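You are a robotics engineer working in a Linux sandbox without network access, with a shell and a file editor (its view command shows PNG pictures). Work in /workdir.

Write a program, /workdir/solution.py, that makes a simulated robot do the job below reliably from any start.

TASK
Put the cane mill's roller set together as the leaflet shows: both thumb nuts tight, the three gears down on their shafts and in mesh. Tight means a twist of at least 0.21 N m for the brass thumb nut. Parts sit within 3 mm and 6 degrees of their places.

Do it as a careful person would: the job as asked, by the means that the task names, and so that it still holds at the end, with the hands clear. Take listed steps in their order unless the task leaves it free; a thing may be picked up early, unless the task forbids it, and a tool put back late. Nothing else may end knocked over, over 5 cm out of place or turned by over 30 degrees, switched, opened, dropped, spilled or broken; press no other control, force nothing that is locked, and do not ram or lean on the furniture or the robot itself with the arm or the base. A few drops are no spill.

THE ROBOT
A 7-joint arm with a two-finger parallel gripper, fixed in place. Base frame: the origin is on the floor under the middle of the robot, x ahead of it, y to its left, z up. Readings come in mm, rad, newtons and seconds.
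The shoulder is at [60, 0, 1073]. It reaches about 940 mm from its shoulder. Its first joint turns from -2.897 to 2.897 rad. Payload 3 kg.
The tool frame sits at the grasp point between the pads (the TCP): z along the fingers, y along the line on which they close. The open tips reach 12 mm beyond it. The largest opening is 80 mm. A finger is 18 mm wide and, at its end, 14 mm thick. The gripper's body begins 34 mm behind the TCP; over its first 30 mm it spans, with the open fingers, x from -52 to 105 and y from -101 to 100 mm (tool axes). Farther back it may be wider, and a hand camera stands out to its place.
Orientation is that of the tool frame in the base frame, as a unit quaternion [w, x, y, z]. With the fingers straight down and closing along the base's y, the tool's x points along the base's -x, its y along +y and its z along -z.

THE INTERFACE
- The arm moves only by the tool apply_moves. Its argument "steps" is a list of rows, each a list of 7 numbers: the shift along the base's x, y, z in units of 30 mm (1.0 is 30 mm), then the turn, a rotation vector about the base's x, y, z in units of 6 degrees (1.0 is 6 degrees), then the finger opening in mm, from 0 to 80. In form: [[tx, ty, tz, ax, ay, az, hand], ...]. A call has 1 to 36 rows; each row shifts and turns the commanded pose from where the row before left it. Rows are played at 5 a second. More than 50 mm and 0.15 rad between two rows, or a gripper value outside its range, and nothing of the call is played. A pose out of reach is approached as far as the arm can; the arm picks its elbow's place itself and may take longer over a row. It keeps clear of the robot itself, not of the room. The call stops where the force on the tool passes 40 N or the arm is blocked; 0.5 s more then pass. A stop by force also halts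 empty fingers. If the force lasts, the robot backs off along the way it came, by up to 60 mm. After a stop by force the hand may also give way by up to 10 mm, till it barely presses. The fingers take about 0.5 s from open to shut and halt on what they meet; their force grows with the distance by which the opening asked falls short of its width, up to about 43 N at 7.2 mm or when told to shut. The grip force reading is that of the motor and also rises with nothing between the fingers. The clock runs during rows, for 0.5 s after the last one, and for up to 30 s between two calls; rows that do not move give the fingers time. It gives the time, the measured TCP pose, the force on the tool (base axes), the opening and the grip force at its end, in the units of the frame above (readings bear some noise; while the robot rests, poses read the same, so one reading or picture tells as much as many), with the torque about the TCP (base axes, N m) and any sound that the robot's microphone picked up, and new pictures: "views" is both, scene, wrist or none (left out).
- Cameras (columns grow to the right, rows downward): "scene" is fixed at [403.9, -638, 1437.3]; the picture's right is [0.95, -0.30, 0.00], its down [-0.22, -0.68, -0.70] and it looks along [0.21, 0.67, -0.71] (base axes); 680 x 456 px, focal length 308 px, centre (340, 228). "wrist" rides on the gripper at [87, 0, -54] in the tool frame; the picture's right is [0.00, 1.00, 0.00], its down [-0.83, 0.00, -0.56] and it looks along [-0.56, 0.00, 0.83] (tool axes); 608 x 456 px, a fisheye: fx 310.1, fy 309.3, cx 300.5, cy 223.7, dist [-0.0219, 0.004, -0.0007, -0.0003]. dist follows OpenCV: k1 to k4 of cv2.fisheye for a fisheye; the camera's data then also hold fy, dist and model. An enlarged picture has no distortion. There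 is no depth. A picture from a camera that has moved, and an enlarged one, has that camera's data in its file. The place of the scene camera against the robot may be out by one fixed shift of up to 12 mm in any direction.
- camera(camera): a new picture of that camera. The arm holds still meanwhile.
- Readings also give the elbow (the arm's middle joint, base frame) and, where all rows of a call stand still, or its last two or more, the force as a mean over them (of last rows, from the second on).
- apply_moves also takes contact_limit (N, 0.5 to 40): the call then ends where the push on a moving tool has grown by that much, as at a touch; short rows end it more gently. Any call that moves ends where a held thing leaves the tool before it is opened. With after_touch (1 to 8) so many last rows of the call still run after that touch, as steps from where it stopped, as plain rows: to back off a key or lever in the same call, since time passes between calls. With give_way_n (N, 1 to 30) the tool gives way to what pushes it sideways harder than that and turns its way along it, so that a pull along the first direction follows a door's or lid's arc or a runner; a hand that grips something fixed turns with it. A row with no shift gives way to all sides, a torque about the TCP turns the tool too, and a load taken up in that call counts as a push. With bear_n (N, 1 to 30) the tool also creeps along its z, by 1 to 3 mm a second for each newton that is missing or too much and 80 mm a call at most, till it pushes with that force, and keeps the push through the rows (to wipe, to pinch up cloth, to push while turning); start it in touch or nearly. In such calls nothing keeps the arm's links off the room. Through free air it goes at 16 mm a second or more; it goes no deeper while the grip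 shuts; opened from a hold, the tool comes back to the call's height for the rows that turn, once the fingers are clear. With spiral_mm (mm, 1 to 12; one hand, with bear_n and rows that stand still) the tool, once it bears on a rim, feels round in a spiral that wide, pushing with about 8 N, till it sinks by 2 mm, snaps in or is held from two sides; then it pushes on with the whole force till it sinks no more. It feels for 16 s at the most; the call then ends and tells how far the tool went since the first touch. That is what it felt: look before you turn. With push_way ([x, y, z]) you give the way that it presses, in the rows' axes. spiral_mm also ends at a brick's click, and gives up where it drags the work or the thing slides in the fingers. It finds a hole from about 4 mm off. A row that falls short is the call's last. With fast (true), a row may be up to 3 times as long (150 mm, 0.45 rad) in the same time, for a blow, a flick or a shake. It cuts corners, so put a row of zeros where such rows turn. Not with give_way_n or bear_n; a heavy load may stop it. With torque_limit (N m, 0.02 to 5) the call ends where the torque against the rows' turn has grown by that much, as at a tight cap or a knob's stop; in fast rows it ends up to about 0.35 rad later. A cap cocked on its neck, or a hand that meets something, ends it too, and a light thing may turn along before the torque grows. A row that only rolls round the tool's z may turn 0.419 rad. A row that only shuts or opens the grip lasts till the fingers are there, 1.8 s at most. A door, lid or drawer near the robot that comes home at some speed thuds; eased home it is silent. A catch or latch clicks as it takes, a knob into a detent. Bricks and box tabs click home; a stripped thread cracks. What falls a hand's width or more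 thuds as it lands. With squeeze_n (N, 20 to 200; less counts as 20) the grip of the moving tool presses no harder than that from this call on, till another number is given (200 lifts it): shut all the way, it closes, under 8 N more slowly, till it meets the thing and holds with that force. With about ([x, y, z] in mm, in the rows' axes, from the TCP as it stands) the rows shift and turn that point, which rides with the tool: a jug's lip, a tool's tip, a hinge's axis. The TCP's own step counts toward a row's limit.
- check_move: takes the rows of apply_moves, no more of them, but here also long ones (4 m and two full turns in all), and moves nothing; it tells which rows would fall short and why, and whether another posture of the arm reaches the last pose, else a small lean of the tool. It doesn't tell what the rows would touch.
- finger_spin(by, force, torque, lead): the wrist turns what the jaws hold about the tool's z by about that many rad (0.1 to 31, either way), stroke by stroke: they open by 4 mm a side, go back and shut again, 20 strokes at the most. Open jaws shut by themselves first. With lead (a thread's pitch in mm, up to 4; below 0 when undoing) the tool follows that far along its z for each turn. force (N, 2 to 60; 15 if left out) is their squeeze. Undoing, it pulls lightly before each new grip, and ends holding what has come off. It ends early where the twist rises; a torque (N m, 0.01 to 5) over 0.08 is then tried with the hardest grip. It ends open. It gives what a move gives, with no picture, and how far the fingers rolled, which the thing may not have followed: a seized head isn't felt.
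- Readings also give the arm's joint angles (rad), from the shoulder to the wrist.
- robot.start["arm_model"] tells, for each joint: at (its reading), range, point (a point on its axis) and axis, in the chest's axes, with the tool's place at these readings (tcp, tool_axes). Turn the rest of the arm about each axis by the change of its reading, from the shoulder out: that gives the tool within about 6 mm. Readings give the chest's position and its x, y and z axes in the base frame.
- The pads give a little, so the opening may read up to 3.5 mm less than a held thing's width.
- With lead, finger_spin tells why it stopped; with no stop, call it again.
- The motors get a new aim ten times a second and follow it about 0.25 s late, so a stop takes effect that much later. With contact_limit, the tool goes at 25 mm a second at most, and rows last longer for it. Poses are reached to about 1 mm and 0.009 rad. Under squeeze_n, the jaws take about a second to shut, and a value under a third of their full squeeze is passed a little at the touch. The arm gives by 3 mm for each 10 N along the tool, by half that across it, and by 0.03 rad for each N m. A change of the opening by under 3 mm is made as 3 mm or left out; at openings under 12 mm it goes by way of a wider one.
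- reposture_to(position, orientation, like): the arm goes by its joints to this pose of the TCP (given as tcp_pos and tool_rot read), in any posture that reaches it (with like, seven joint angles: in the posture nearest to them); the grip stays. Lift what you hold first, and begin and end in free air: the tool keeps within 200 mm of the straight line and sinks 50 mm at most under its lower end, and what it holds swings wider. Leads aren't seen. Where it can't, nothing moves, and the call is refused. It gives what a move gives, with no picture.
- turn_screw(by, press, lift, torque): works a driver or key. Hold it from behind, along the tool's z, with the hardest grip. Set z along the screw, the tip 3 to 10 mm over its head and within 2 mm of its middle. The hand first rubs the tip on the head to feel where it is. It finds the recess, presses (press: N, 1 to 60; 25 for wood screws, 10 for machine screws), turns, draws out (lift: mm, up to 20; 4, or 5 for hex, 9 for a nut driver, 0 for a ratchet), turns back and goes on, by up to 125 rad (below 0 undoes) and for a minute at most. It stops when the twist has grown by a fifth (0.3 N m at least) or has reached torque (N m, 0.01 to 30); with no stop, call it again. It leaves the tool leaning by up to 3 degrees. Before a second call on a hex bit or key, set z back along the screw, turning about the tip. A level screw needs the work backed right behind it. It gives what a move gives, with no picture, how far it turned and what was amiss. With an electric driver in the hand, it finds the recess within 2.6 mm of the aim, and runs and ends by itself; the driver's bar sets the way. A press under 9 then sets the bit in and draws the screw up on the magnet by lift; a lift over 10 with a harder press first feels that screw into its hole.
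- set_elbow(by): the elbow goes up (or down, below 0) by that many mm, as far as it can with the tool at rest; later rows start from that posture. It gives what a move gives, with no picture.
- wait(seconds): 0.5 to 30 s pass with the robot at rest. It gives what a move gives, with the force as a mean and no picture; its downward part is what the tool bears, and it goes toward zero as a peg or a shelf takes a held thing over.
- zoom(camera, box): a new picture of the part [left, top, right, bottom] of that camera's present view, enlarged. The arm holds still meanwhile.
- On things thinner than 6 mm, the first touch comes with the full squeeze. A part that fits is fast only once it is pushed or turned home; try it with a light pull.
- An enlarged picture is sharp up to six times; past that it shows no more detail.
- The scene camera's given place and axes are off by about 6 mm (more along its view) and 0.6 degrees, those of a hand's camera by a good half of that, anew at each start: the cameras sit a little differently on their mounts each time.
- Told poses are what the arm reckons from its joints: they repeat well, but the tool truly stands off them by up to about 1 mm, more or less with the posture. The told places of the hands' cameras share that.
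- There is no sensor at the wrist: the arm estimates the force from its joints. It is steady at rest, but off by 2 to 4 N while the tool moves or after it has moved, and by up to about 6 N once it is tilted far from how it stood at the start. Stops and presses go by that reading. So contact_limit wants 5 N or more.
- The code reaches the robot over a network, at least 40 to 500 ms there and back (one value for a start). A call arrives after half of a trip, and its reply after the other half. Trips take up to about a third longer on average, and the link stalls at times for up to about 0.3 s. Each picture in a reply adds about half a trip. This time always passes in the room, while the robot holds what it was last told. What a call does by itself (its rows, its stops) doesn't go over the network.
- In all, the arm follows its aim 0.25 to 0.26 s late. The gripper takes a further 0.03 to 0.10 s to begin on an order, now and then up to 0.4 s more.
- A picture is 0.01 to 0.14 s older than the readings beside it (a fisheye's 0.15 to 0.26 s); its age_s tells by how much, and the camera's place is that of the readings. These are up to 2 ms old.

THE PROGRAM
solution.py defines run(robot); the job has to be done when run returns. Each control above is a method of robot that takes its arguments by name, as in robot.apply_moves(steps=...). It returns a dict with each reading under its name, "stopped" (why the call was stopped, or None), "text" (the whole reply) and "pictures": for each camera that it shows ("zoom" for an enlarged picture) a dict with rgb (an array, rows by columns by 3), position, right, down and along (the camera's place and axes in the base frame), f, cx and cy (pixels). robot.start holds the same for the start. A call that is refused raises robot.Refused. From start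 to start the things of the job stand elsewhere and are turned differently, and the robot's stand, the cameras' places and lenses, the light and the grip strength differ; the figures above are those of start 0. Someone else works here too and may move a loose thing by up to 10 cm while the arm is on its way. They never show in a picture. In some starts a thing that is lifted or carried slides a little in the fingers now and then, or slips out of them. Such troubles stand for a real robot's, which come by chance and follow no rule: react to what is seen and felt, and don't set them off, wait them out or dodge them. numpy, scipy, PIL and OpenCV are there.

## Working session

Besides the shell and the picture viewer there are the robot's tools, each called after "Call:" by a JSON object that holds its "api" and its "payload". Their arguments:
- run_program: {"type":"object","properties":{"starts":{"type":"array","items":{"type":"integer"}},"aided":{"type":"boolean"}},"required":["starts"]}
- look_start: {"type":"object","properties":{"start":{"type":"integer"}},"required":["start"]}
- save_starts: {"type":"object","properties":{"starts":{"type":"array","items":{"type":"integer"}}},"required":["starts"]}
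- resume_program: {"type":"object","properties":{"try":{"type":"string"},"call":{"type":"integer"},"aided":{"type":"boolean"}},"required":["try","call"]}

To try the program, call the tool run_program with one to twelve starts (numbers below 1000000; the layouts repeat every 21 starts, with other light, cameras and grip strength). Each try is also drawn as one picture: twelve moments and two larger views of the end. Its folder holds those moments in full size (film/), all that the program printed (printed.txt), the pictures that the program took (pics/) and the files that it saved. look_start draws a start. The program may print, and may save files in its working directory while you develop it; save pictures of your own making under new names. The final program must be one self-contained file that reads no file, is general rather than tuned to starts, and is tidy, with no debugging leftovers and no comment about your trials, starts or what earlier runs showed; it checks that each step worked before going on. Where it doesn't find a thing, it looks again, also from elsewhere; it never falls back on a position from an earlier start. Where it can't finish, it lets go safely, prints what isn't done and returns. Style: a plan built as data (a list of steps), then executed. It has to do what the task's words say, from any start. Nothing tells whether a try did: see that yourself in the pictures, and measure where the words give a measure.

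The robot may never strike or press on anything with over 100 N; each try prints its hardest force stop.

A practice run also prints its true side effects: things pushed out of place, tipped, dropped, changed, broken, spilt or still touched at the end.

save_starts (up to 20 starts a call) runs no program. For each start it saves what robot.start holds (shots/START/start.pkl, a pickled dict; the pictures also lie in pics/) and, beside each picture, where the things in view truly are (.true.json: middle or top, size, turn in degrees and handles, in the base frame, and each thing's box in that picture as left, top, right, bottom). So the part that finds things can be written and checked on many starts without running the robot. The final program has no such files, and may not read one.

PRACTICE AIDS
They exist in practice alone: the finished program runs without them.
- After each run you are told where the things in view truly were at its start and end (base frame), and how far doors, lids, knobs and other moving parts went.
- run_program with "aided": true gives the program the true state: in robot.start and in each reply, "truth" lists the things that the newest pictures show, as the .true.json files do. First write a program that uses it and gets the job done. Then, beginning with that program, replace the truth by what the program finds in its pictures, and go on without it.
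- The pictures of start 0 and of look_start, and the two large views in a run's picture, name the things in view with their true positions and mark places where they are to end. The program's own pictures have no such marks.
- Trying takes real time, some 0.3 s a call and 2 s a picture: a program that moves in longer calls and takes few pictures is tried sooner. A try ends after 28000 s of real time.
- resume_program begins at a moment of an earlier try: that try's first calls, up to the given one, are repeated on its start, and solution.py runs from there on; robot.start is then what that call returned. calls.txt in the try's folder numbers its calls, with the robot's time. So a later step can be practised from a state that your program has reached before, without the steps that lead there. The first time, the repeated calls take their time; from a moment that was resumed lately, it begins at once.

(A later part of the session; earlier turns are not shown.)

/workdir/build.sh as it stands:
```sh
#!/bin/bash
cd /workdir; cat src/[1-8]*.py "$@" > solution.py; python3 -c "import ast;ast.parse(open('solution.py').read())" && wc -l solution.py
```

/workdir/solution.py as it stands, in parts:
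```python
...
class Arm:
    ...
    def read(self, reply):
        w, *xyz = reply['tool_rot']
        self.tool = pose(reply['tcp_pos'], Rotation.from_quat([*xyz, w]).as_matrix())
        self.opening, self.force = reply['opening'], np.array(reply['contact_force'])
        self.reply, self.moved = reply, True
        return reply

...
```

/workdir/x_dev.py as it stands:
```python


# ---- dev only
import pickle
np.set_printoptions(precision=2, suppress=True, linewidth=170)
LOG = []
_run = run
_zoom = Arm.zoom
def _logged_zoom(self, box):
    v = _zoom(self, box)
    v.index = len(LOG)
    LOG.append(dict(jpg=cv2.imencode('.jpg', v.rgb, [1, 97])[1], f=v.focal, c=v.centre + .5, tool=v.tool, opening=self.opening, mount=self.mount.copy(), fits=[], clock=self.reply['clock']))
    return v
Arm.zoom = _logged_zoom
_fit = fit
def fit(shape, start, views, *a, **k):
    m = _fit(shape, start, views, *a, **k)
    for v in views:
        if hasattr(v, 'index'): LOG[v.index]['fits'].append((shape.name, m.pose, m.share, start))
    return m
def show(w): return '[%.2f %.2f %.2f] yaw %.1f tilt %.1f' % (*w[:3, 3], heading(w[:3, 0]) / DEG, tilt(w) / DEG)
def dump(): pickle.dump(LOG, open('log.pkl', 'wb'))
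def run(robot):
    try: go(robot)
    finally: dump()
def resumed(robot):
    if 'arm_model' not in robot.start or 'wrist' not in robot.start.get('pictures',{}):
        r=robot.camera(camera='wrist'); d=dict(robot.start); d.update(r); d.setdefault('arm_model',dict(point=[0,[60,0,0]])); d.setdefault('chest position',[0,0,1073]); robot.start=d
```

```bash
cd /workdir && cat src/50_arm.py src/60_scene.py
```

```text
# ---------------------------------------------------------------- the arm

DOWN = np.diag([-1.0, 1.0, -1.0])
TWIST_RANGE = (-108 * DEG, 198 * DEG)
PLAIN_POSTURE = (0.0, 0.0, 2.1, 0.0, 1.0, 0.0)
ARM_LENGTH, FULL_LENGTH, WRIST_BEHIND, WRIST_ASIDE = 714.0, 719.5, 207.0, 88.0


def upright_tool(place, yaw):
    return pose(place, turn(yaw * UP) @ DOWN)


def viewpoint(point, distance, yaw, pitch=0.0):
    """The tool's pose that has a point in the middle of the camera's free view."""
    tool = upright_tool((0, 0, 0), yaw) @ spun(pitch, EY)
    return shifted(tool, point - carry(tool @ HAND_CAMERA, distance * unit(np.array([0, -0.12, 1]))))


class Arm:
    """Moves the tool by poses and takes pictures with the hand camera."""

    def __init__(self, robot):
        self.robot = robot
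        self.shoulder = np.add(robot.start['chest position'], robot.start['arm_model']['point'][1])
        self.lens = robot.start['pictures']['wrist']
        self.mount = np.zeros(6)
        self.read(robot.start)
        self.aim, self.hand = self.tool, min(self.opening, 80.0)

    def read(self, reply):
        w, *xyz = reply['tool_rot']
        self.tool = pose(reply['tcp_pos'], Rotation.from_quat([*xyz, w]).as_matrix())
        self.opening, self.force = reply['opening'], np.array(reply['contact_force'])
        self.reply, self.moved = reply, True
        return reply

    def bearing(self, place):
        return heading(place - self.shoulder)

    def distance(self, place):
        return float(np.linalg.norm((place - self.shoulder)[:2]))

    def attitude(self, tool):
        """The tool's yaw, counted as the wrist has to wind up for it, and its lean in its own axes."""
        lean = swing(-UP, tool[:3, 2])
        bearing = self.bearing(tool[:3, 3] - 150 * tool[:3, 2])
        middle = bearing + np.mean(TWIST_RANGE)
        yaw = middle + wrap(heading(-lean.T @ tool[:3, 0]) - middle)
        return yaw, turn(-yaw * UP) @ turn_of(lean), yaw - bearing

    def stretch(self, tool):
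        """How far from the shoulder the wrist has to be for a pose."""
        along = tool[:3, 2]
        back = tool[:3, 3] - WRIST_BEHIND * along - self.shoulder
        return float(np.linalg.norm(back - WRIST_ASIDE * unit(back - (back @ along) * along)))

    def drawn_in(self, tool, distance=np.inf):
        """The pose moved toward the robot till it is in easy reach and within the distance."""
        while self.stretch(tool) > ARM_LENGTH - 6 or self.distance(tool[:3, 3]) > distance:
            tool = shifted(tool, -3 * level(self.bearing(tool[:3, 3])))
        return tool

    def station(self, bearing, distance, height):
        return upright_tool((*(self.shoulder + distance * level(bearing))[:2], height), bearing)

    def between(self, start, end, stride=45.0, turning=0.135):
        """Poses on the way from start (left out) to end, along an arc round the robot."""
        first, last = (np.r_[self.bearing(tool[:3, 3]), self.distance(tool[:3, 3]), tool[2, 3], np.hstack(
            self.attitude(tool)[:2])] for tool in (start, end))
        change = last - first
        length = np.linalg.norm(change[:3] * (max(first[1], last[1]), 1, 1))
        count = int(max(1, np.ceil(length / stride), np.ceil(np.linalg.norm(change[3:]) / turning)))
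        return [pose((*(self.shoulder + distance * level(bearing))[:2], height), turn(yaw * UP) @ turn(lean) @ DOWN)
                for bearing, distance, height, yaw, *lean in np.linspace(first, last, count + 1)[1:]]

    def rows(self, poses):
        return [[*map(float, (b[:3, 3] - a[:3, 3]) / 30), *map(float, turn_of(b[:3, :3] @ a[:3, :3].T) / (6 * DEG)),
                 float(self.hand)] for a, b in zip([self.aim, *poses], poses)]

    def play(self, poses, **options):
        """Runs through the poses; gives the reason if it was stopped."""
        for first in range(0, len(poses), 36):
            batch = poses[first:first + 36]
            stopped = self.read(self.robot.apply_moves(steps=self.rows(batch), **options))['stopped']
            self.aim = batch[-1]
            if stopped or 'bear_n' in options or 'give_way_n' in options:
                self.aim = self.tool
            if stopped:
                return stopped
        return None

    def go(self, *targets, stride=45.0, opening=None, **options):
        if opening is not None:
            self.hand = float(np.clip(opening, 0, 80))
        poses = [self.aim]
        for target in targets:
            if not np.allclose(poses[-1], target, atol=1e-6):
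                poses += self.between(poses[-1], target, stride)
        return self.play(poses[1:] or poses, **options)

    def miss(self, target):
        return (float(np.linalg.norm(target[:3, 3] - self.tool[:3, 3])),
                float(np.linalg.norm(turn_of(target[:3, :3] @ self.tool[:3, :3].T))))

    def reach(self, *targets, **options):
        """A move through free air that has to arrive."""
        for _ in range(3):
            stopped = self.go(*targets, **options)
            if stopped:
                raise Trouble(f'the arm was stopped: {stopped}')
            shift, angle = self.miss(targets[-1])
            if shift < 1.2 and angle < 0.6 * DEG:
                self.aim = shifted(self.aim, 0.3 * (self.tool - self.aim)[:3, 3])
                return
            self.aim, targets = self.tool, targets[-1:]
        if shift > 3 or angle > 2 * DEG:
            raise Trouble('the arm fell short of a pose')

    def set_opening(self, opening, **options):
        self.hand = float(np.clip(opening, 0, 80))
        return self.play([self.aim], **options)

    def roll(self, angle, advance=0.0):
        """A quick turn about the tool's own axis; the tool advances that little way along it."""
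        count = int(abs(angle) / 0.38) + 1
        return self.play([self.aim @ pose(share * advance * UP) @ spun(share * angle)
                          for share in np.arange(1, count + 1) / count])

    def stir(self, middle, radius):
        """Runs the tool round a small level circle."""
        circle = [shifted(middle, radius * level(angle)) for angle in np.arange(14) * np.pi / 6]
        self.play([middle, *circle, middle], contact_limit=13)

    def wind(self, target):
        """Goes to a nearby pose that lies far round the tool's own axis."""
        self.roll(self.attitude(self.aim)[0] - self.attitude(target)[0])
        self.reach(target)

    def reposture(self, tool):
        """Goes by the joints to an upright pose, with the elbow on top."""
        *xyz, w = Rotation.from_matrix(tool[:3, :3]).as_quat()
        try:
            self.read(self.robot.reposture_to(position=tool[:3, 3].tolist(), orientation=np.r_[w, xyz].tolist(),
                                              like=[self.bearing(tool[:3, 3]), *PLAIN_POSTURE]))
        except self.robot.Refused as refusal:
            print(f'The arm stays in its posture: {refusal}')
        self.aim = self.tool

    def wait(self, seconds):
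        self.read(self.robot.wait(seconds=seconds))
        self.moved = False

    def look(self, point, half):
        """An enlarged picture of what lies within `half` mm of a point."""
        lens = self.lens
        local = carry(inverse(self.tool @ HAND_CAMERA), point)
        angle = np.arctan2(np.linalg.norm(local[:2]), local[2])
        size = np.clip(1.1 * half * lens['f'] / np.linalg.norm(local), 45, 200)
        middle = unit(local[:2]) * angle * (1 + lens['dist'][0] * angle ** 2) * lens['f'] + (lens['cx'], lens['cy'])
        middle = np.clip(middle, size, np.array(lens['rgb'].shape[1::-1]) - size)
        return self.zoom([*(middle - size), *(middle + size)])

    def zoom(self, box):
        """A picture is older than the readings beside it, so the arm first comes to rest."""
        if self.moved:
            self.wait(0.5)
        picture = self.robot.zoom(camera='wrist', box=[int(edge) for edge in box])['pictures']['zoom']
        camera = np.array([picture[k] for k in ('right', 'down', 'along')]).T
        axes = turn(turn_of(camera @ HAND_CAMERA[:3, :3].T))
        place = (self.tool[:3, 3] + picture['position'] - axes @ HAND_CAMERA[:3, 3]) / 2
        return View(picture, self.mount, pose(place, axes), self.opening)


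# ---------------------------------------------------------------- what stands on the table

SURVEY_BOX = (130, 0, 470, 340)
SURVEY_STEP = 20 * DEG
SURVEYS = (((440, 370, 20 * DEG), (690, 320, 18 * DEG)), ((400, 260, 13 * DEG), (600, 230, 11 * DEG), (770, 230, 9 * DEG)))
TRAVEL_HEIGHT, CLEARANCE = 165.0, 30.0
TABLE_DROPS = (330, 300, 360, 270, 390)
STOCK = {LARGE_ROLLER: 1, SMALL_ROLLER: 2, PLATE: 1, NUT: 2, BUSH: 3, LARGE_GEAR: 1, SMALL_GEAR: 2}
SEARCHES = (((PLATE,), 0), (ROLLERS, 0), ((BUSH, NUT), 0), (GEARS, 0), (ROLLERS, 1))


class Part:
    def __init__(self, shape, where):
        self.shape, self.pose = shape, where

    @property
    def middle(self):
        return carry(self.pose, self.shape.middle)

    @property
    def lying(self):
        return tilt(self.pose) > 45 * DEG


class Scene:
    """Everything that the hand camera has shown, and the free space between."""

    def __init__(self, arm):
        self.arm = arm
        self.level = self.frame = self.leaflet = self.corner = None
        self.wall = -np.inf
        self.trays, self.loose, self.fitted, self.phantoms, self.held = [], [], [], [], None

    def find_frame(self):
        """Looks along the table from above till the frame shows; gives the views taken round it."""
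        arm, views = self.arm, {}
        first, height = arm.bearing(arm.tool[:3, 3]), arm.shoulder[2] + 40
        arm.reach(pose((*arm.tool[:2, 3], max(height, arm.tool[2, 3])), arm.tool[:3, :3]))

        def views_from(numbers):
            for number in numbers:
                if number not in views and abs(first + number * SURVEY_STEP) < 2:
                    arm.reach(arm.station(first + number * SURVEY_STEP, 420, height))
                    views[number] = arm.zoom(SURVEY_BOX)
            return [views[number] for number in numbers if number in views]

        for drop, middle in itertools.product(TABLE_DROPS, (0, -2, 2, -4, 4, -6, 6)):
            seen = views_from((middle - 1, middle, middle + 1))
            match = frame_in(seen, spots_near(arm.shoulder - drop * UP, 1000, 5))
            if match:
                self.frame, self.level = match.pose, match.pose[2, 3]
                middle = round((arm.bearing(match.pose[:3, 3]) - first) / SURVEY_STEP)
                return views_from(range(middle + 2, middle - 3, -1))
        raise Trouble('the frame was not found')

    def calibrate(self):
        """Finds how the camera sits on the hand, from the fingertips and from views all round the frame."""
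        arm, middle = self.arm, carry(self.frame, (0, 0, 50))
        bearing, near, of_fingers = arm.bearing(middle), [], []
        for twist, pitch, distance in ((0, -15, 330), (-85, 0, 270), (0, 20, 280), (85, 0, 270), (165, 0, 290)):
            tool = arm.drawn_in(viewpoint(middle, distance, bearing + twist * DEG, pitch * DEG))
            if self.room(tool, 40) > 25:
                self.travel(tool, opening=40)
                near.append(arm.look(middle, 120))
                if len(of_fingers) < 4:
                    of_fingers.append(arm.look(carry(arm.tool, (9, 0, 2)), 32))
                    of_fingers[-1].hand = []
        match = fit_mount(self.frame, near, of_fingers)
        if match.share > 0.6:
            self.frame, self.level = levelled(match.pose), match.pose[2, 3]
        return match

    def facing(self, half, step):
        """Turns of a thing whose y leads roughly away from the robot."""
        return [spun(self.arm.bearing(self.frame[:3, 3]) - np.pi / 2 + angle) for angle in span(half, step)]

    def find_corner(self, views):
        """Finds the table's edges and the wall beside it."""
        starts = [shifted(turned, self.frame[:3, 3]) @ pose((-600, -250, 0)) for turned in self.facing(0.7, 2 * DEG)]
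        guess, score = best_of(CORNER, views, starts, square_grid(260, 10), 10)
        if score > 0.3:
            self.corner = locate(CORNER, guess, views, 15, 0.04).pose
            floor = [shifted(self.corner, -self.level * UP) @ pose((x, 0, 0)) for x in range(0, -300, -5)]
            strip = np.outer(np.linspace(-300, -100, 9), EY)
            red = [painted(views, carry(where, strip), 'red') > 0.5 for where in floor]
            self.wall = -5.0 * np.argmax(red) + 15

    def find_leaflet(self, views):
        """Finds the leaflet; as long as it does not show, it is taken to stand right behind the frame."""
        square = self.facing(0, 1)[0] if self.corner is None else self.corner
        self.leaflet = pose(self.frame[:3, 3], square[:3, :3]) @ pose((0, 135, 0))
        spots = spots_near(carry(self.leaflet, (0, 70, 0)), 260, 8)
        for guess, score in hunt(LEAFLET, self.facing(0.7, 2 * DEG), views, spots, 8, 1):
            if score > 0.4:
                self.leaflet = locate(LEAFLET, guess, views, 10, 0.04).pose

    def find_trays(self, views):
        self.trays, things = [], self.things()
        for shape, contents in zip(TRAYS, ((*ROLLERS, NUT), (*GEARS, BUSH, PLATE))):
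            places = [part.middle for part in self.loose if part.shape in contents]
            spots = self.spots(np.mean(places, axis=0), 190, 6, ()) if places else np.zeros((0, 3))
            guesses = hunt(shape, self.facing(0.7, 2.5 * DEG), views, spots, 6, 4, things, eyes=2)
            matches = [locate(shape, guess, views_of(views, guess[:3, 3]), 8, 0.05, blockers=things) for guess, _ in guesses]
            best = max(matches, key=lambda match: match.share, default=None)
            if best and best.share > 0.45:
                self.trays.append((shape, best.pose))

    def spots(self, middle, reach, step, things):
        """Spots on the table round a place that are within reach and free of the things."""
        spots = spots_near(np.r_[middle[:2], self.level], reach, step)
        distance = np.linalg.norm((spots - self.arm.shoulder)[:, :2], axis=1)
        spots = spots[(distance > 280) & (distance < 1000)]
        if self.corner is not None:
            spots = spots[(carry(inverse(self.corner), spots)[:, :2] > 0).all(1)]
        for shape, where in things:
            spots = spots[shape.gap(carry(inverse(where), spots + 10 * UP)) > 4]
        return spots

    def missing(self, shape):
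        known = [part.shape for part in self.loose] + [other for other, _ in self.fitted + self.in_hand(np.eye(4))]
        return STOCK[shape] - known.count(shape)

    def take_stock(self, views, middle, reach):
        """Adds the parts that show round a place and are not known yet."""
        for kind, way in SEARCHES:
            if all(self.missing(shape) <= 0 for shape in kind):
                continue
            things, found = self.things(), []
            for shape in kind:
                rest = rests_of(shape)[way]
                if way == 0 or self.missing(shape) > 0:
                    spots = self.spots(middle, reach, rest.step, things)
                    found += sightings(shape, rest, views, spots, max(self.missing(shape), 0) + 3 + 6 * way, things)
            found = [(worth - 0.1 * sum(overlap((shape, where), phantom) for phantom in self.phantoms), shape, where)
                     for worth, shape, where in found]
            for worth, shape, where in sorted(found, key=lambda sighting: -sighting[0]):
                alone = not any(overlap((shape, where), thing) for thing in self.things())
                if alone and worth > (0.4 if self.missing(shape) > 0 else 0.6):
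                    self.loose.append(Part(shape, where))

    def survey(self, distance, height, step):
        """Views from a row of stations above the table."""
        arm, views = self.arm, []
        bearings = arm.bearing(self.frame[:3, 3]) + span(40 * DEG, step)
        for bearing in bearings[::-1 if arm.bearing(arm.aim[:3, 3]) > bearings.mean() else 1]:
            tool = arm.drawn_in(arm.station(bearing, distance, self.level + height))
            if self.room(tool, 80) > 25:
                self.travel(tool, opening=80)
                views.append(arm.zoom(SURVEY_BOX))
        return views

    def look_round(self, place, distance=300, half=190):
        """Views of a place from three sides."""
        arm, views = self.arm, []
        middle = np.r_[place[:2], self.level + 20]
        for twist in (0, -50 * DEG, 60 * DEG):
            tool = arm.drawn_in(viewpoint(middle, distance, arm.bearing(middle) + twist, 8 * DEG))
            while self.room(tool, 80) < 25 and arm.distance(tool[:3, 3]) > 400:
                tool = arm.drawn_in(shifted(tool, 10 * UP), arm.distance(tool[:3, 3]) - 15)
            self.travel(tool, opening=None if self.held else 80)
            views.append(arm.look(middle, half))
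        return views

    def search(self, shape, near=None):
        """Looks for a kind of part, first round a place and then all over the table, till one more is known."""
        known = self.missing(shape)
        if near is not None:
            self.take_stock(self.look_round(near), near, 200)
        for stations in SURVEYS:
            if self.missing(shape) < known:
                return
            self.take_stock([view for station in stations for view in self.survey(*station)], self.frame[:3, 3], 680)

    def doubt(self, part):
        """Forgets a part that is not as it seemed, and looks for it again."""
        self.loose.remove(part)
        self.phantoms.append((part.shape, part.pose))
        self.search(part.shape, part.middle)

    def landmark(self):
        """The index in the assembly of the part that shows best where the frame stands."""
        return max(k for k, (shape, _) in enumerate(self.assembly()) if shape in (FRAME, PLATE))

    def outlook(self, tool, mark):
        """How well both ends of the frame, and a marked spot over it, would show from a pose."""
        camera, (shape, where) = tool @ HAND_CAMERA, self.assembly()[self.landmark()]
        eye, shares = camera[:3, 3], []
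        in_the_way = self.in_hand(tool) + [(PALM, tool), (finger_shape(30.0), tool)]
        edges = shape.edges(where, eye)[0]
        ends = [edges[side * (edges - where[:3, 3]) @ where[:3, 0] > 60] for side in (-1, 1)]
        for points in [edges, *ends] + ([] if mark is None else [mark + square_grid(12, 6)]):
            shown = unit(points - eye) @ camera[:3, 2] > np.cos(33 * DEG)
            for other, there in in_the_way:
                shown &= ~other.hides(carry(inverse(there), points), carry(inverse(there), eye), 8.0)
            shares.append(shown.sum() / max(len(shown), 1) + 0.05)
        return np.prod(shares) ** 1.5 / np.linalg.norm(where[:3, 3] - eye)

    def follow_frame(self, tool, mark=None):
        """Measures again where the frame stands, from a good outlook near a pose of the tool."""
        arm = self.arm
        low = min(carry(where, shape.cloud)[:, 2].min() for shape, where in self.in_hand(tool) + [(finger_shape(30.0), tool)])
        lifts = self.level + TRAVEL_HEIGHT - low + np.array([-105, -70, -35, 0, 35, 70])
        poses = [arm.drawn_in(shifted(tool, aside + lift * UP)) for aside in square_grid(140, 35) for lift in lifts]
        poses.sort(key=lambda where: -self.outlook(where, mark) / (1 + apart(where, tool) / 300))
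        self.travel(next((where for where in poses if self.room(where, 30) > 20), poses[0]))
        index = self.landmark()
        shape, where = self.assembly()[index]
        views = [arm.look(carry(where, shape.middle), 125)]
        for within, yaw in ((8, 0.04), (40, 0.2), (130, 0.6)):
            others = self.assembly()[:index] + self.assembly()[index + 1:] if within < 10 else []
            match = locate(shape, where, views, within, yaw, blockers=others + self.in_hand(arm.tool))
            if match.share > 0.48 and match.count > 40:
                moved = match.pose @ inverse(where) @ self.frame
                self.frame = flat(*moved[:2, 3], self.level, heading(moved[:3, 0]))
                return
        raise Trouble('the frame is not where it stood')

    # What is where

    def assembly(self):
        return [(FRAME, self.frame)] + [(shape, self.frame @ where) for shape, where in self.fitted]

    def things(self, but=None):
        loose = [(part.shape, part.pose) for part in self.loose if part is not but]
        return [(LEAFLET, self.leaflet)] + self.assembly() + loose

    def in_hand(self, tool):
        return [(self.held.shape, tool @ self.held.pose)] if self.held else []

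    def on_frame(self, part):
        return bool((np.abs(carry(inverse(self.frame), part.middle)[:2]) < (110, 62)).all())

    def support(self, place):
        """The height of the table or tray at a place."""
        in_tray = any(TRAY_BOTTOM.gap(carry(inverse(where), [(*place[:2], self.level)]))[0] < 2 for _, where in self.trays)
        return self.level + TRAY_FLOOR * in_tray

    def gaps(self, points, but=None):
        """The least distances of the points from the table, the wall and each known thing near them."""
        gaps = [points[:, 2].min() - self.level]
        if self.corner is not None:
            gaps.append(carry(inverse(self.corner), points)[:, 0].min() - self.wall)
        for shape, where in self.things(but) + self.trays + [(TRAY_BOTTOM, where) for _, where in self.trays]:
            near = points[np.linalg.norm(points - carry(where, shape.middle), axis=1) < shape.size + 50]
            if len(near):
                gaps.append(shape.gap(carry(inverse(where), near)).min())
        return np.array(gaps)

    def hand_gaps(self, tool, opening):
        """The gaps round the fingers, and round the hand less a margin."""
        return np.r_[self.gaps(carry(tool, finger_skin(round(opening)))), self.gaps(carry(tool, HAND_SKIN)) - 2]

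    def room(self, tool, opening):
        """How much room the hand and what it holds have in a pose."""
        load = [self.gaps(carry(where, shape.cloud)).min() for shape, where in self.in_hand(tool)]
        return min([self.hand_gaps(tool, opening).min(), *load])

    def unwind(self):
        """Where the arm's first joint has wandered off, brings the arm back to its plain posture high over the table."""
        arm = self.arm
        bearing = arm.bearing(arm.tool[:3, 3])
        if self.frame is not None and abs(arm.reply['joint angles'][0] - bearing) > 55 * DEG:
            arm.go(arm.drawn_in(pose((*arm.tool[:2, 3], self.level + 400), arm.tool[:3, :3])))
            arm.reposture(arm.station((bearing + arm.bearing(self.frame[:3, 3])) / 2, 470, self.level + 400))

    def travel(self, target, opening=None):
        """Goes to a pose: straight if it is near and the way is clear, else up, across and down.

        A part is carried no higher than it has to be, so that it comes to no harm if it slips out.
        """
        arm = self.arm
        body = np.vstack([HAND_SKIN[::3], finger_skin(80)[::3], finger_skin(20)[::3],
                          *(carry(where, shape.cloud) for shape, where in self.in_hand(np.eye(4)))])

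        def lift_for(tool):
            points = carry(tool, body)
            most = max(0, self.level + TRAVEL_HEIGHT - points[:, 2].min())
            lifts = np.arange(0, most, 15) if self.held else ()
            return next((lift for lift in lifts if self.gaps(points + lift * UP).min() > CLEARANCE), most)

        def crossing(start, end):
            across = [start, *arm.between(start, end)]
            if self.held:
                across = [pose((*tool[:2, 3], min(start[2, 3], end[2, 3])), tool[:3, :3]) for tool in across]
            lifts = [lift_for(tool) for tool in across]
            return [shifted(tool, max(lifts[max(k - 1, 0):k + 2]) * UP) for k, tool in enumerate(across)]

        def margin(way):
            poses = [step for a, b in zip(way, way[1:]) for step in arm.between(a, b, 25, 0.2)]
            if max(map(arm.stretch, poses)) > max(ARM_LENGTH, arm.stretch(way[0]), arm.stretch(way[-1])) + 1:
                return -np.inf
            return min(self.gaps(carry(tool, body)).min() for tool in poses)

        ways = [(np.inf, [])] if apart(arm.aim, target) < 90 and margin([arm.aim, target]) > 12 else []
        start, end = (arm.drawn_in(shifted(tool, lift_for(tool) * UP)) for tool in (arm.aim, target))
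        for limit in (np.inf, 650, 560, 470):
            if not ways or ways[-1][0] <= 15:
                way = [start, *crossing(arm.drawn_in(start, limit), arm.drawn_in(end, limit)), end]
                ways.append((margin(way), way))
        arm.reach(*max(ways, key=lambda option: option[0])[1], target, opening=opening)
```

```bash
cd /workdir && grep -n "left at\|fitted\|carry_out\|recover\|Trouble\|trouble" runs/038_start94/log.txt | head -30; awk '/^t7[7-9][0-9]|^t8[0-9][0-9]/' runs/038_start94/log.txt | head -150
```

```text
218:t770 v7 recover 
260:t819 v14 recover 
291:t871 v23 carry_out ===== bush of the first small roller done; call 0 cpu 8 rss 212 dq -24
318:t918 v31 carry_out ===== bush of the second small roller done; call 0 cpu 10 rss 212 dq -24
334:t947 v39 carry_out ===== large gear done; call 0 cpu 13 rss 213 dq -33
355:t984 v48 carry_out ===== first small gear done; call 0 cpu 19 rss 213 dq -35
376:t1017 v57 carry_out ===== second small gear done; call 0 cpu 23 rss 213 dq -38
t770 v7 play {'contact_limit': 20} [321.9 541.4 975.1] F[ 0.2 -1.5 -1.4] op20.5 g0  
t770 v7 recover 
t772 v8 sight bush [320.70 540.47 852.34] yaw 179.3 tilt 0.0 m0.77,0.79
t774 v9 sight bush [320.88 541.26 851.06] yaw 179.2 tilt 0.0 m0.77,0.72
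t774 v9 approach lean0 tw15 d513 lasting True op46
t776 v9 play {'contact_limit': 10} [320.7 541.4 867.8] F[-1.4 -1.6  0.9] op46.5 g0  
t777 v9 play {'squeeze_n': 200} [320.6 541.4 867.9] F[-1.5 -1.8  1. ] op30.6 g43  
t779 v10 measure [ 4.54 -0.09 13.53] slant 5.7 moved 5.61 m0.61,0.82
t782 v11 follow_frame [356.85 521.81 740.30] yaw 179.3 tilt 0.0 sh0.65
t782 v12 remeasure [36.65 -16.98 22.05] yaw 138.9 tilt 0.0 sh0.98
t782 v13 measure [ 4.54 -0.08 13.51] slant 5.7 moved 0.03 m0.80,0.77
t786 v14 measure [ 4.55 -0.09 13.56] slant 5.7 moved 0.05 m0.82,0.83
t789 v14 play {'contact_limit': 6.5} [321.5 542.7 881.6] F[ 0.  -1.8 -1.3] op30.6 g44  
t789 v14 lower to 12.5: [ 0.6   0.32 13.16]
t790 v14 play {'contact_limit': 6.5} [321.3 542.9 879.6] F[-0.8 -2.  -0.3] op30.6 g43  TOUCH
t790 v14 lower to 4.0: [ 0.4   0.52 11.16]
t794 v14 play {'contact_limit': 13} [320.5 542.1 877.2] F[-0.3 -3.3 -0.9] op30.6 g44  
t794 v14 stir 2.2
t795 v14 play {'contact_limit': 6.5} [320.5 541.9 872. ] F[-1.  -3.8 -0.3] op30.6 g43  
t795 v14 lower to 4.0: [-0.4  -0.48  3.56]
t797 v14 play {'contact_limit': 6.5} [320.6 541.6 867.6] F[-0.7 -3.7  0.7] op30.6 g43  TOUCH
t797 v14 lower to -4.5: [-0.94  0.21 -0.84]
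t800 v14 play {'contact_limit': 13} [321.5 541.9 867.4] F[-1.5 -2.7  5. ] op30.6 g43  
t800 v14 stir 2.2
t801 v14 play {'contact_limit': 6.5} [321.5 541.9 867.4] F[-3.7 -3.3  9. ] op30.6 g43  
t801 v14 lower to -4.5: [-0.02  0.52 -1.04]
t805 v14 play {'contact_limit': 13} [321.5 542.3 867.4] F[-3.2 -3.   5.6] op30.6 g43  
t805 v14 stir 3.0
t806 v14 play {'contact_limit': 6.5} [321.5 542.3 867.4] F[-3.1 -2.9  5.7] op30.6 g44  
t806 v14 lower to -4.5: [-0.02  0.89 -1.03]
t809 v14 play {'contact_limit': 13} [321.4 541.6 867.4] F[-2.  -1.8  4.8] op30.4 g43  TOUCH
t809 v14 stir 3.8
t810 v14 play {'contact_limit': 6.5} [321.4 541.5 867.4] F[-2.  -1.5  3. ] op30.4 g43  TOUCH
t810 v14 lower to -4.5: [-0.14  0.11 -1.04]
t812 v14 play {'contact_limit': 13} [321.4 542.8 867.8] F[-4.1 -4.9  6. ] op30.6 g43  TOUCH
t812 v14 stir 3.0
t813 v14 play {'contact_limit': 6.5} [321.4 542.8 867.8] F[-3.7 -4.3  4.3] op30.6 g44  TOUCH
t813 v14 lower to -4.5: [-0.14  1.37 -0.63]
t814 v14 play {'contact_limit': 13} [321.4 542.8 867.8] F[-3.3 -1.9  3.9] op30.4 g42  TOUCH
t814 v14 stir 4.5
t816 v14 play {'contact_limit': 6.5} [321.4 542.6 867.8] F[-2.5 -1.   3.7] op30.4 g43  TOUCH
t816 v14 lower to -4.5: [-0.16  1.15 -0.62]
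t819 v14 play {'contact_limit': 20} [321.7 542.7 912.3] F[-1.4 -1.8 -0.5] op30.4 g43  
t819 v14 recover 
t823 v15 measure [ 4.56 -0.04 13.65] slant 5.7 moved 0.11 m0.80,0.74
t826 v15 play {'contact_limit': 6.5} [297.9 365.1 755.5] F[ 0.8 -2.1  0.3] op30.4 g43  TOUCH
t826 v15 lower to -9.0: [0.52 0.22 1.15]
t829 v15 set_down 
t831 v16 sight bush [297.52 363.19 740.30] yaw 179.9 tilt 0.0 m0.91,0.84
t833 v17 sight bush [297.49 363.09 740.27] yaw 179.7 tilt 0.0 m0.91,0.70
t833 v17 approach lean0 tw23 d363 lasting True op46
t835 v17 play {'contact_limit': 10} [297.4 362.8 757.3] F[-1.7 -0.7  2.2] op46.5 g0  
t836 v17 play {'squeeze_n': 200} [297.5 363.1 757.1] F[-1.4 -1.1  0.7] op30.4 g43  
t838 v18 measure [-0.07 -0.09 16.12] slant -0.3 moved 0.71 m0.79,0.80
t842 v19 follow_frame [357.26 523.73 740.30] yaw 179.4 tilt 0.0 sh0.68
t842 v20 remeasure [36.84 -15.31 21.90] yaw 138.7 tilt 0.0 sh1.00
t842 v21 measure [-0.07 -0.14 16.15] slant -0.3 moved 0.06 m0.82,0.82
t846 v22 measure [-0.07 -0.17 16.17] slant -0.3 moved 0.04 m0.87,0.85
t849 v22 play {'contact_limit': 6.5} [320.1 539.  882.9] F[-0.8 -0.3  0.4] op30.4 g43  
t849 v22 lower to 12.5: [-0.28 -0.48 12.24]
t850 v22 play {'contact_limit': 6.5} [320.3 539.4 881.1] F[-1.6 -1.   0.5] op30.4 g43  TOUCH
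t850 v22 lower to 4.0: [-0.08 -0.08 10.44]
t854 v22 play {'contact_limit': 13} [320.4 539.8 881.2] F[-2.9 -2.7  4.9] op30.4 g42  
t854 v22 stir 2.2
t855 v22 play {'contact_limit': 6.5} [320.8 540.8 881.4] F[-3.4 -2.4  0.3] op30.4 g43  TOUCH
t855 v22 lower to 4.0: [ 0.42  1.32 10.74]
t859 v22 play {'contact_limit': 13} [320.  537.9 878.4] F[-1.  -1.3 -1.5] op30.4 g43  
t859 v22 stir 3.0
t860 v22 play {'contact_limit': 6.5} [320.2 538.4 874.1] F[-2.5 -1.7  0. ] op30.4 g43  
t860 v22 lower to 4.0: [-0.18 -1.08  3.44]
t861 v22 play {'contact_limit': 6.5} [320.8 539.  866.7] F[-3.3  0.4  3. ] op30.4 g43  
t861 v22 lower to -4.5: [-0.42 -1.12 -3.96]
t868 v22 play {'contact_limit': 10} [322.  538.4 875.6] F[-0.7 -0.7  0.9] op20.5 g0  TOUCH
t871 v23 confirm [-0.23  0.07  1.55] tilt 0.0 m0.84
t871 v23 carry_out ===== bush of the first small roller done; call 0 cpu 8 rss 212 dq -24
t877 v24 sight bush [602.96 155.18 744.30] yaw -0.2 tilt 0.0 m0.88,0.81
t879 v25 sight bush [602.95 155.19 744.29] yaw -1.0 tilt 0.0 m0.89,0.72
t879 v25 approach lean0 tw-56 d488 lasting True op46
t881 v25 play {'contact_limit': 10} [602.7 155.3 761.2] F[-1.2  0.8  0.2] op46.5 g0  
t882 v25 play {'squeeze_n': 200} [602.7 155.3 761.3] F[-1.   0.9  0.2] op31.1 g43  
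t884 v26 measure [-0.21  0.05 16.69] slant 0.2 moved 0.32 m0.82,0.81
t891 v27 follow_frame [357.16 522.00 740.30] yaw 179.3 tilt 0.0 sh0.76
t891 v28 remeasure [-35.26 -17.53 22.11] yaw 140.1 tilt 0.0 sh1.00
t891 v29 measure [-0.2  -0.1  16.89] slant 0.2 moved 0.24 m0.84,0.84
t894 v30 measure [-0.21 -0.26 16.72] slant 0.2 moved 0.24 m0.85,0.85
t897 v30 play {'contact_limit': 6.5} [392.8 538.9 883.4] F[-1.5 -2.1  0.8] op30.8 g44  
t897 v30 lower to 12.5: [ 0.51  0.05 12.19]
t898 v30 play {'contact_limit': 6.5} [392.7 538.9 881. ] F[-1.  -2.2  1.8] op30.8 g43  TOUCH
t898 v30 lower to 4.0: [0.41 0.05 9.79]
```

```bash
cd /workdir && ./build.sh x_dev.py x_log.py && python -c "import ast;ast.parse(open('solution.py').read())" && cp solution.py sol_b039.py && rm -rf src_bak3 && cp -r src src_bak3; cat x_log.py | head -70; free -m
```

```text
2063 solution.py
# ---- dev logging
import time, traceback, resource
_LINES = []
def say(*a):
    _LINES.append(' '.join(str(x) for x in a))
def dump():
    pickle.dump(LOG, open('log.pkl', 'wb')); open('log.txt', 'w').write('\n'.join(_LINES) + '\n')
def _wrap(cls, name, after=None):
    f = getattr(cls, name)
    def g(self, *a, **k):
        arm = self if isinstance(self, Arm) else self.arm
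        try: r = f(self, *a, **k)
        except Trouble as e:
            
            if not hasattr(e, 'told'): say('t%d v%d' % (arm.reply['clock'], len(LOG) - 1), name, 'TROUBLE', e, _ms(2))
            e.told = 1; raise
        txt = after(self, r, *a, **k) if after else ''
        if txt is not None: say('t%d v%d' % (arm.reply['clock'], len(LOG) - 1), name, txt)
        return r
    setattr(cls, name, g)
def _st(arm): return '%s F%s op%.1f g%.0f %s' % (arm.tool[:3, 3], arm.force, arm.opening, arm.reply['finger_force'], arm.reply.get('sound') or '')
def _play(self, r, poses, **k):
    if r or k or self.reply.get('sound'): return '%s %s %s' % (k, _st(self) + (' M%s' % np.array(self.reply['moment']) if 'torque_limit' in k else ''), (r or '')[:90] if 'changed by as much' not in (r or '') else 'TOUCH')
_wrap(Arm, 'play', _play)
_merit = merit
_M = []
def merit(shape, match, views, blockers):
    r = _merit(shape, match, views, blockers); _M.append('%.2f' % r); return r
def _ms(n):
    r = ','.join(_M[-n:]); del _M[:]; return 'm' + r
_wrap(Hand, 'sight', lambda s, r, p, v, w: '%s %s %s' % (p.shape.name, show(p.pose), _ms(1 if p.shape is PLATE else 2)))
_wrap(Hand, 'approach', lambda s, r, *a: 'lean%.0f tw%.0f d%.0f lasting %s op%.0f' % (lean_of(r[1]) / DEG, s.arm.attitude(r[1])[2] / DEG, s.arm.stretch(r[1]), s.grip.lasting, s.arm.hand))
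_wrap(Hand, 'measure', lambda s, r, *a: '%s slant %.1f moved %.2f %s' % (s.scene.held.pose[:3, 3], np.arctan2(-s.scene.held.pose[0, 2], -s.scene.held.pose[2, 2]) / DEG, r, _ms(2)))
_wrap(Hand, 'lower', lambda s, r, g, h, *a, **k: 'to %.1f: %s' % (h, (s.arm.tool @ s.scene.held.pose - g)[:3, 3]))
def _roll(s, r, a, adv=0):
    if a > 1 and s.hand == 0: return '%s F%s M%s op%.1f g%.0f miss %.1f %s' % (s.tool[:3, 3], s.force, np.array(s.reply['moment']), s.opening, s.reply['finger_force'], s.miss(s.aim)[1] / DEG, s.reply.get('sound') or '')
_wrap(Hand, 'held_fast', lambda s, r: str(r))
_wrap(Arm, 'reposture', lambda s, r, t: str(s.reply['joint angles']) + str(s.miss(t)))
_wrap(Fitter, 'nut_on', lambda s, r, st: '%s %s' % (r - (s.scene.frame @ st.seat)[:3, 3], _ms(1)))
_KNOWN = ('clock','tcp_pos','tool_rot','contact_force','mean force','moment','opening','finger_force','joint angles','elbow','chest position','chest axes','taken','stops so far',"joints allow a turn about the tool's z of")
_read = Arm.read
def _logged_read(self, r):
    extra = [l for l in r.get('text', '').split('\n') if any(w in l for w in ('sound', 'hear', 'thud', 'click', 'crack', 'short', 'microph'))]
    if extra: say('t%d' % r['clock'], 'EXTRA', [l[:140] for l in extra], [k for k in r if k not in _KNOWN])
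    return _read(self, r)
Arm.read = _logged_read
_wrap(Arm, 'roll', _roll); _wrap(Arm, 'stir', lambda s, r, m, rad: str(rad))
_wrap(Hand, 'resists', lambda s, r, *a: str(r))
_wrap(Hand, 'set_down'); _wrap(Hand, 'recover')
_wrap(Scene, 'follow_frame', lambda s, r, *a: '%s sh%.2f' % (show(s.frame), LOG[-1]['fits'][-1][2]))
_wrap(Scene, 'search', lambda s, r, sh, *a: '%s missing %d %s' % (sh.name, s.missing(sh), [show(p.pose) for p in s.loose if p.shape is sh]))
_wrap(Fitter, 'remeasure', lambda s, r, i, *a: '%s sh%.2f' % (show(s.scene.fitted[i][1]), LOG[-1]['fits'][-1][2]))
_wrap(Fitter, 'confirm', lambda s, r, st, g, p: '%s tilt %.1f %s' % ((p.pose - g)[:3, 3], tilt(p.pose) / DEG, _ms(1)))
def _state(f):
    sc = f.scene
    return dict(mount=f.arm.mount.copy(), level=sc.level, frame=sc.frame, leaflet=sc.leaflet, corner=sc.corner, wall=sc.wall, shoulder=f.arm.shoulder, trays=[(a.name, b) for a, b in sc.trays], loose=[(p.shape.name, p.pose) for p in sc.loose], fitted=[(a.name, b) for a, b in sc.fitted])
_STATES = []
_CALLS = [0]
def _done(s, r, step):
    _STATES.append((step.name, _CALLS[0], _state(s))); pickle.dump(_STATES, open('states.pkl', 'wb'))
    dump(); return '===== %s done; call %d cpu %.0f rss %d dq %.0f' % (step.name, _CALLS[0], time.process_time(), resource.getrusage(0).ru_maxrss // 1024, (s.arm.reply['joint angles'][0] - s.arm.bearing(s.arm.tool[:3, 3])) / DEG) + (' missing %s' % {k.name: s.scene.missing(k) for k in STOCK if s.scene.missing(k)} if step.shape is None else '')
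_wrap(Fitter, 'carry_out', _done)
def go(robot):
    for n in 'apply_moves zoom wait finger_spin camera reposture_to check_move set_elbow'.split():
        def counted(f):
            def g(*a, **k):
                _CALLS[0] += 1; return f(*a, **k)
            return g
        setattr(robot, n, counted(getattr(robot, n)))
    try: _run(robot)
               total        used        free      shared  buff/cache   available
Mem:            3984         377        3625          13         211        3607
Swap:              0           0           0
```

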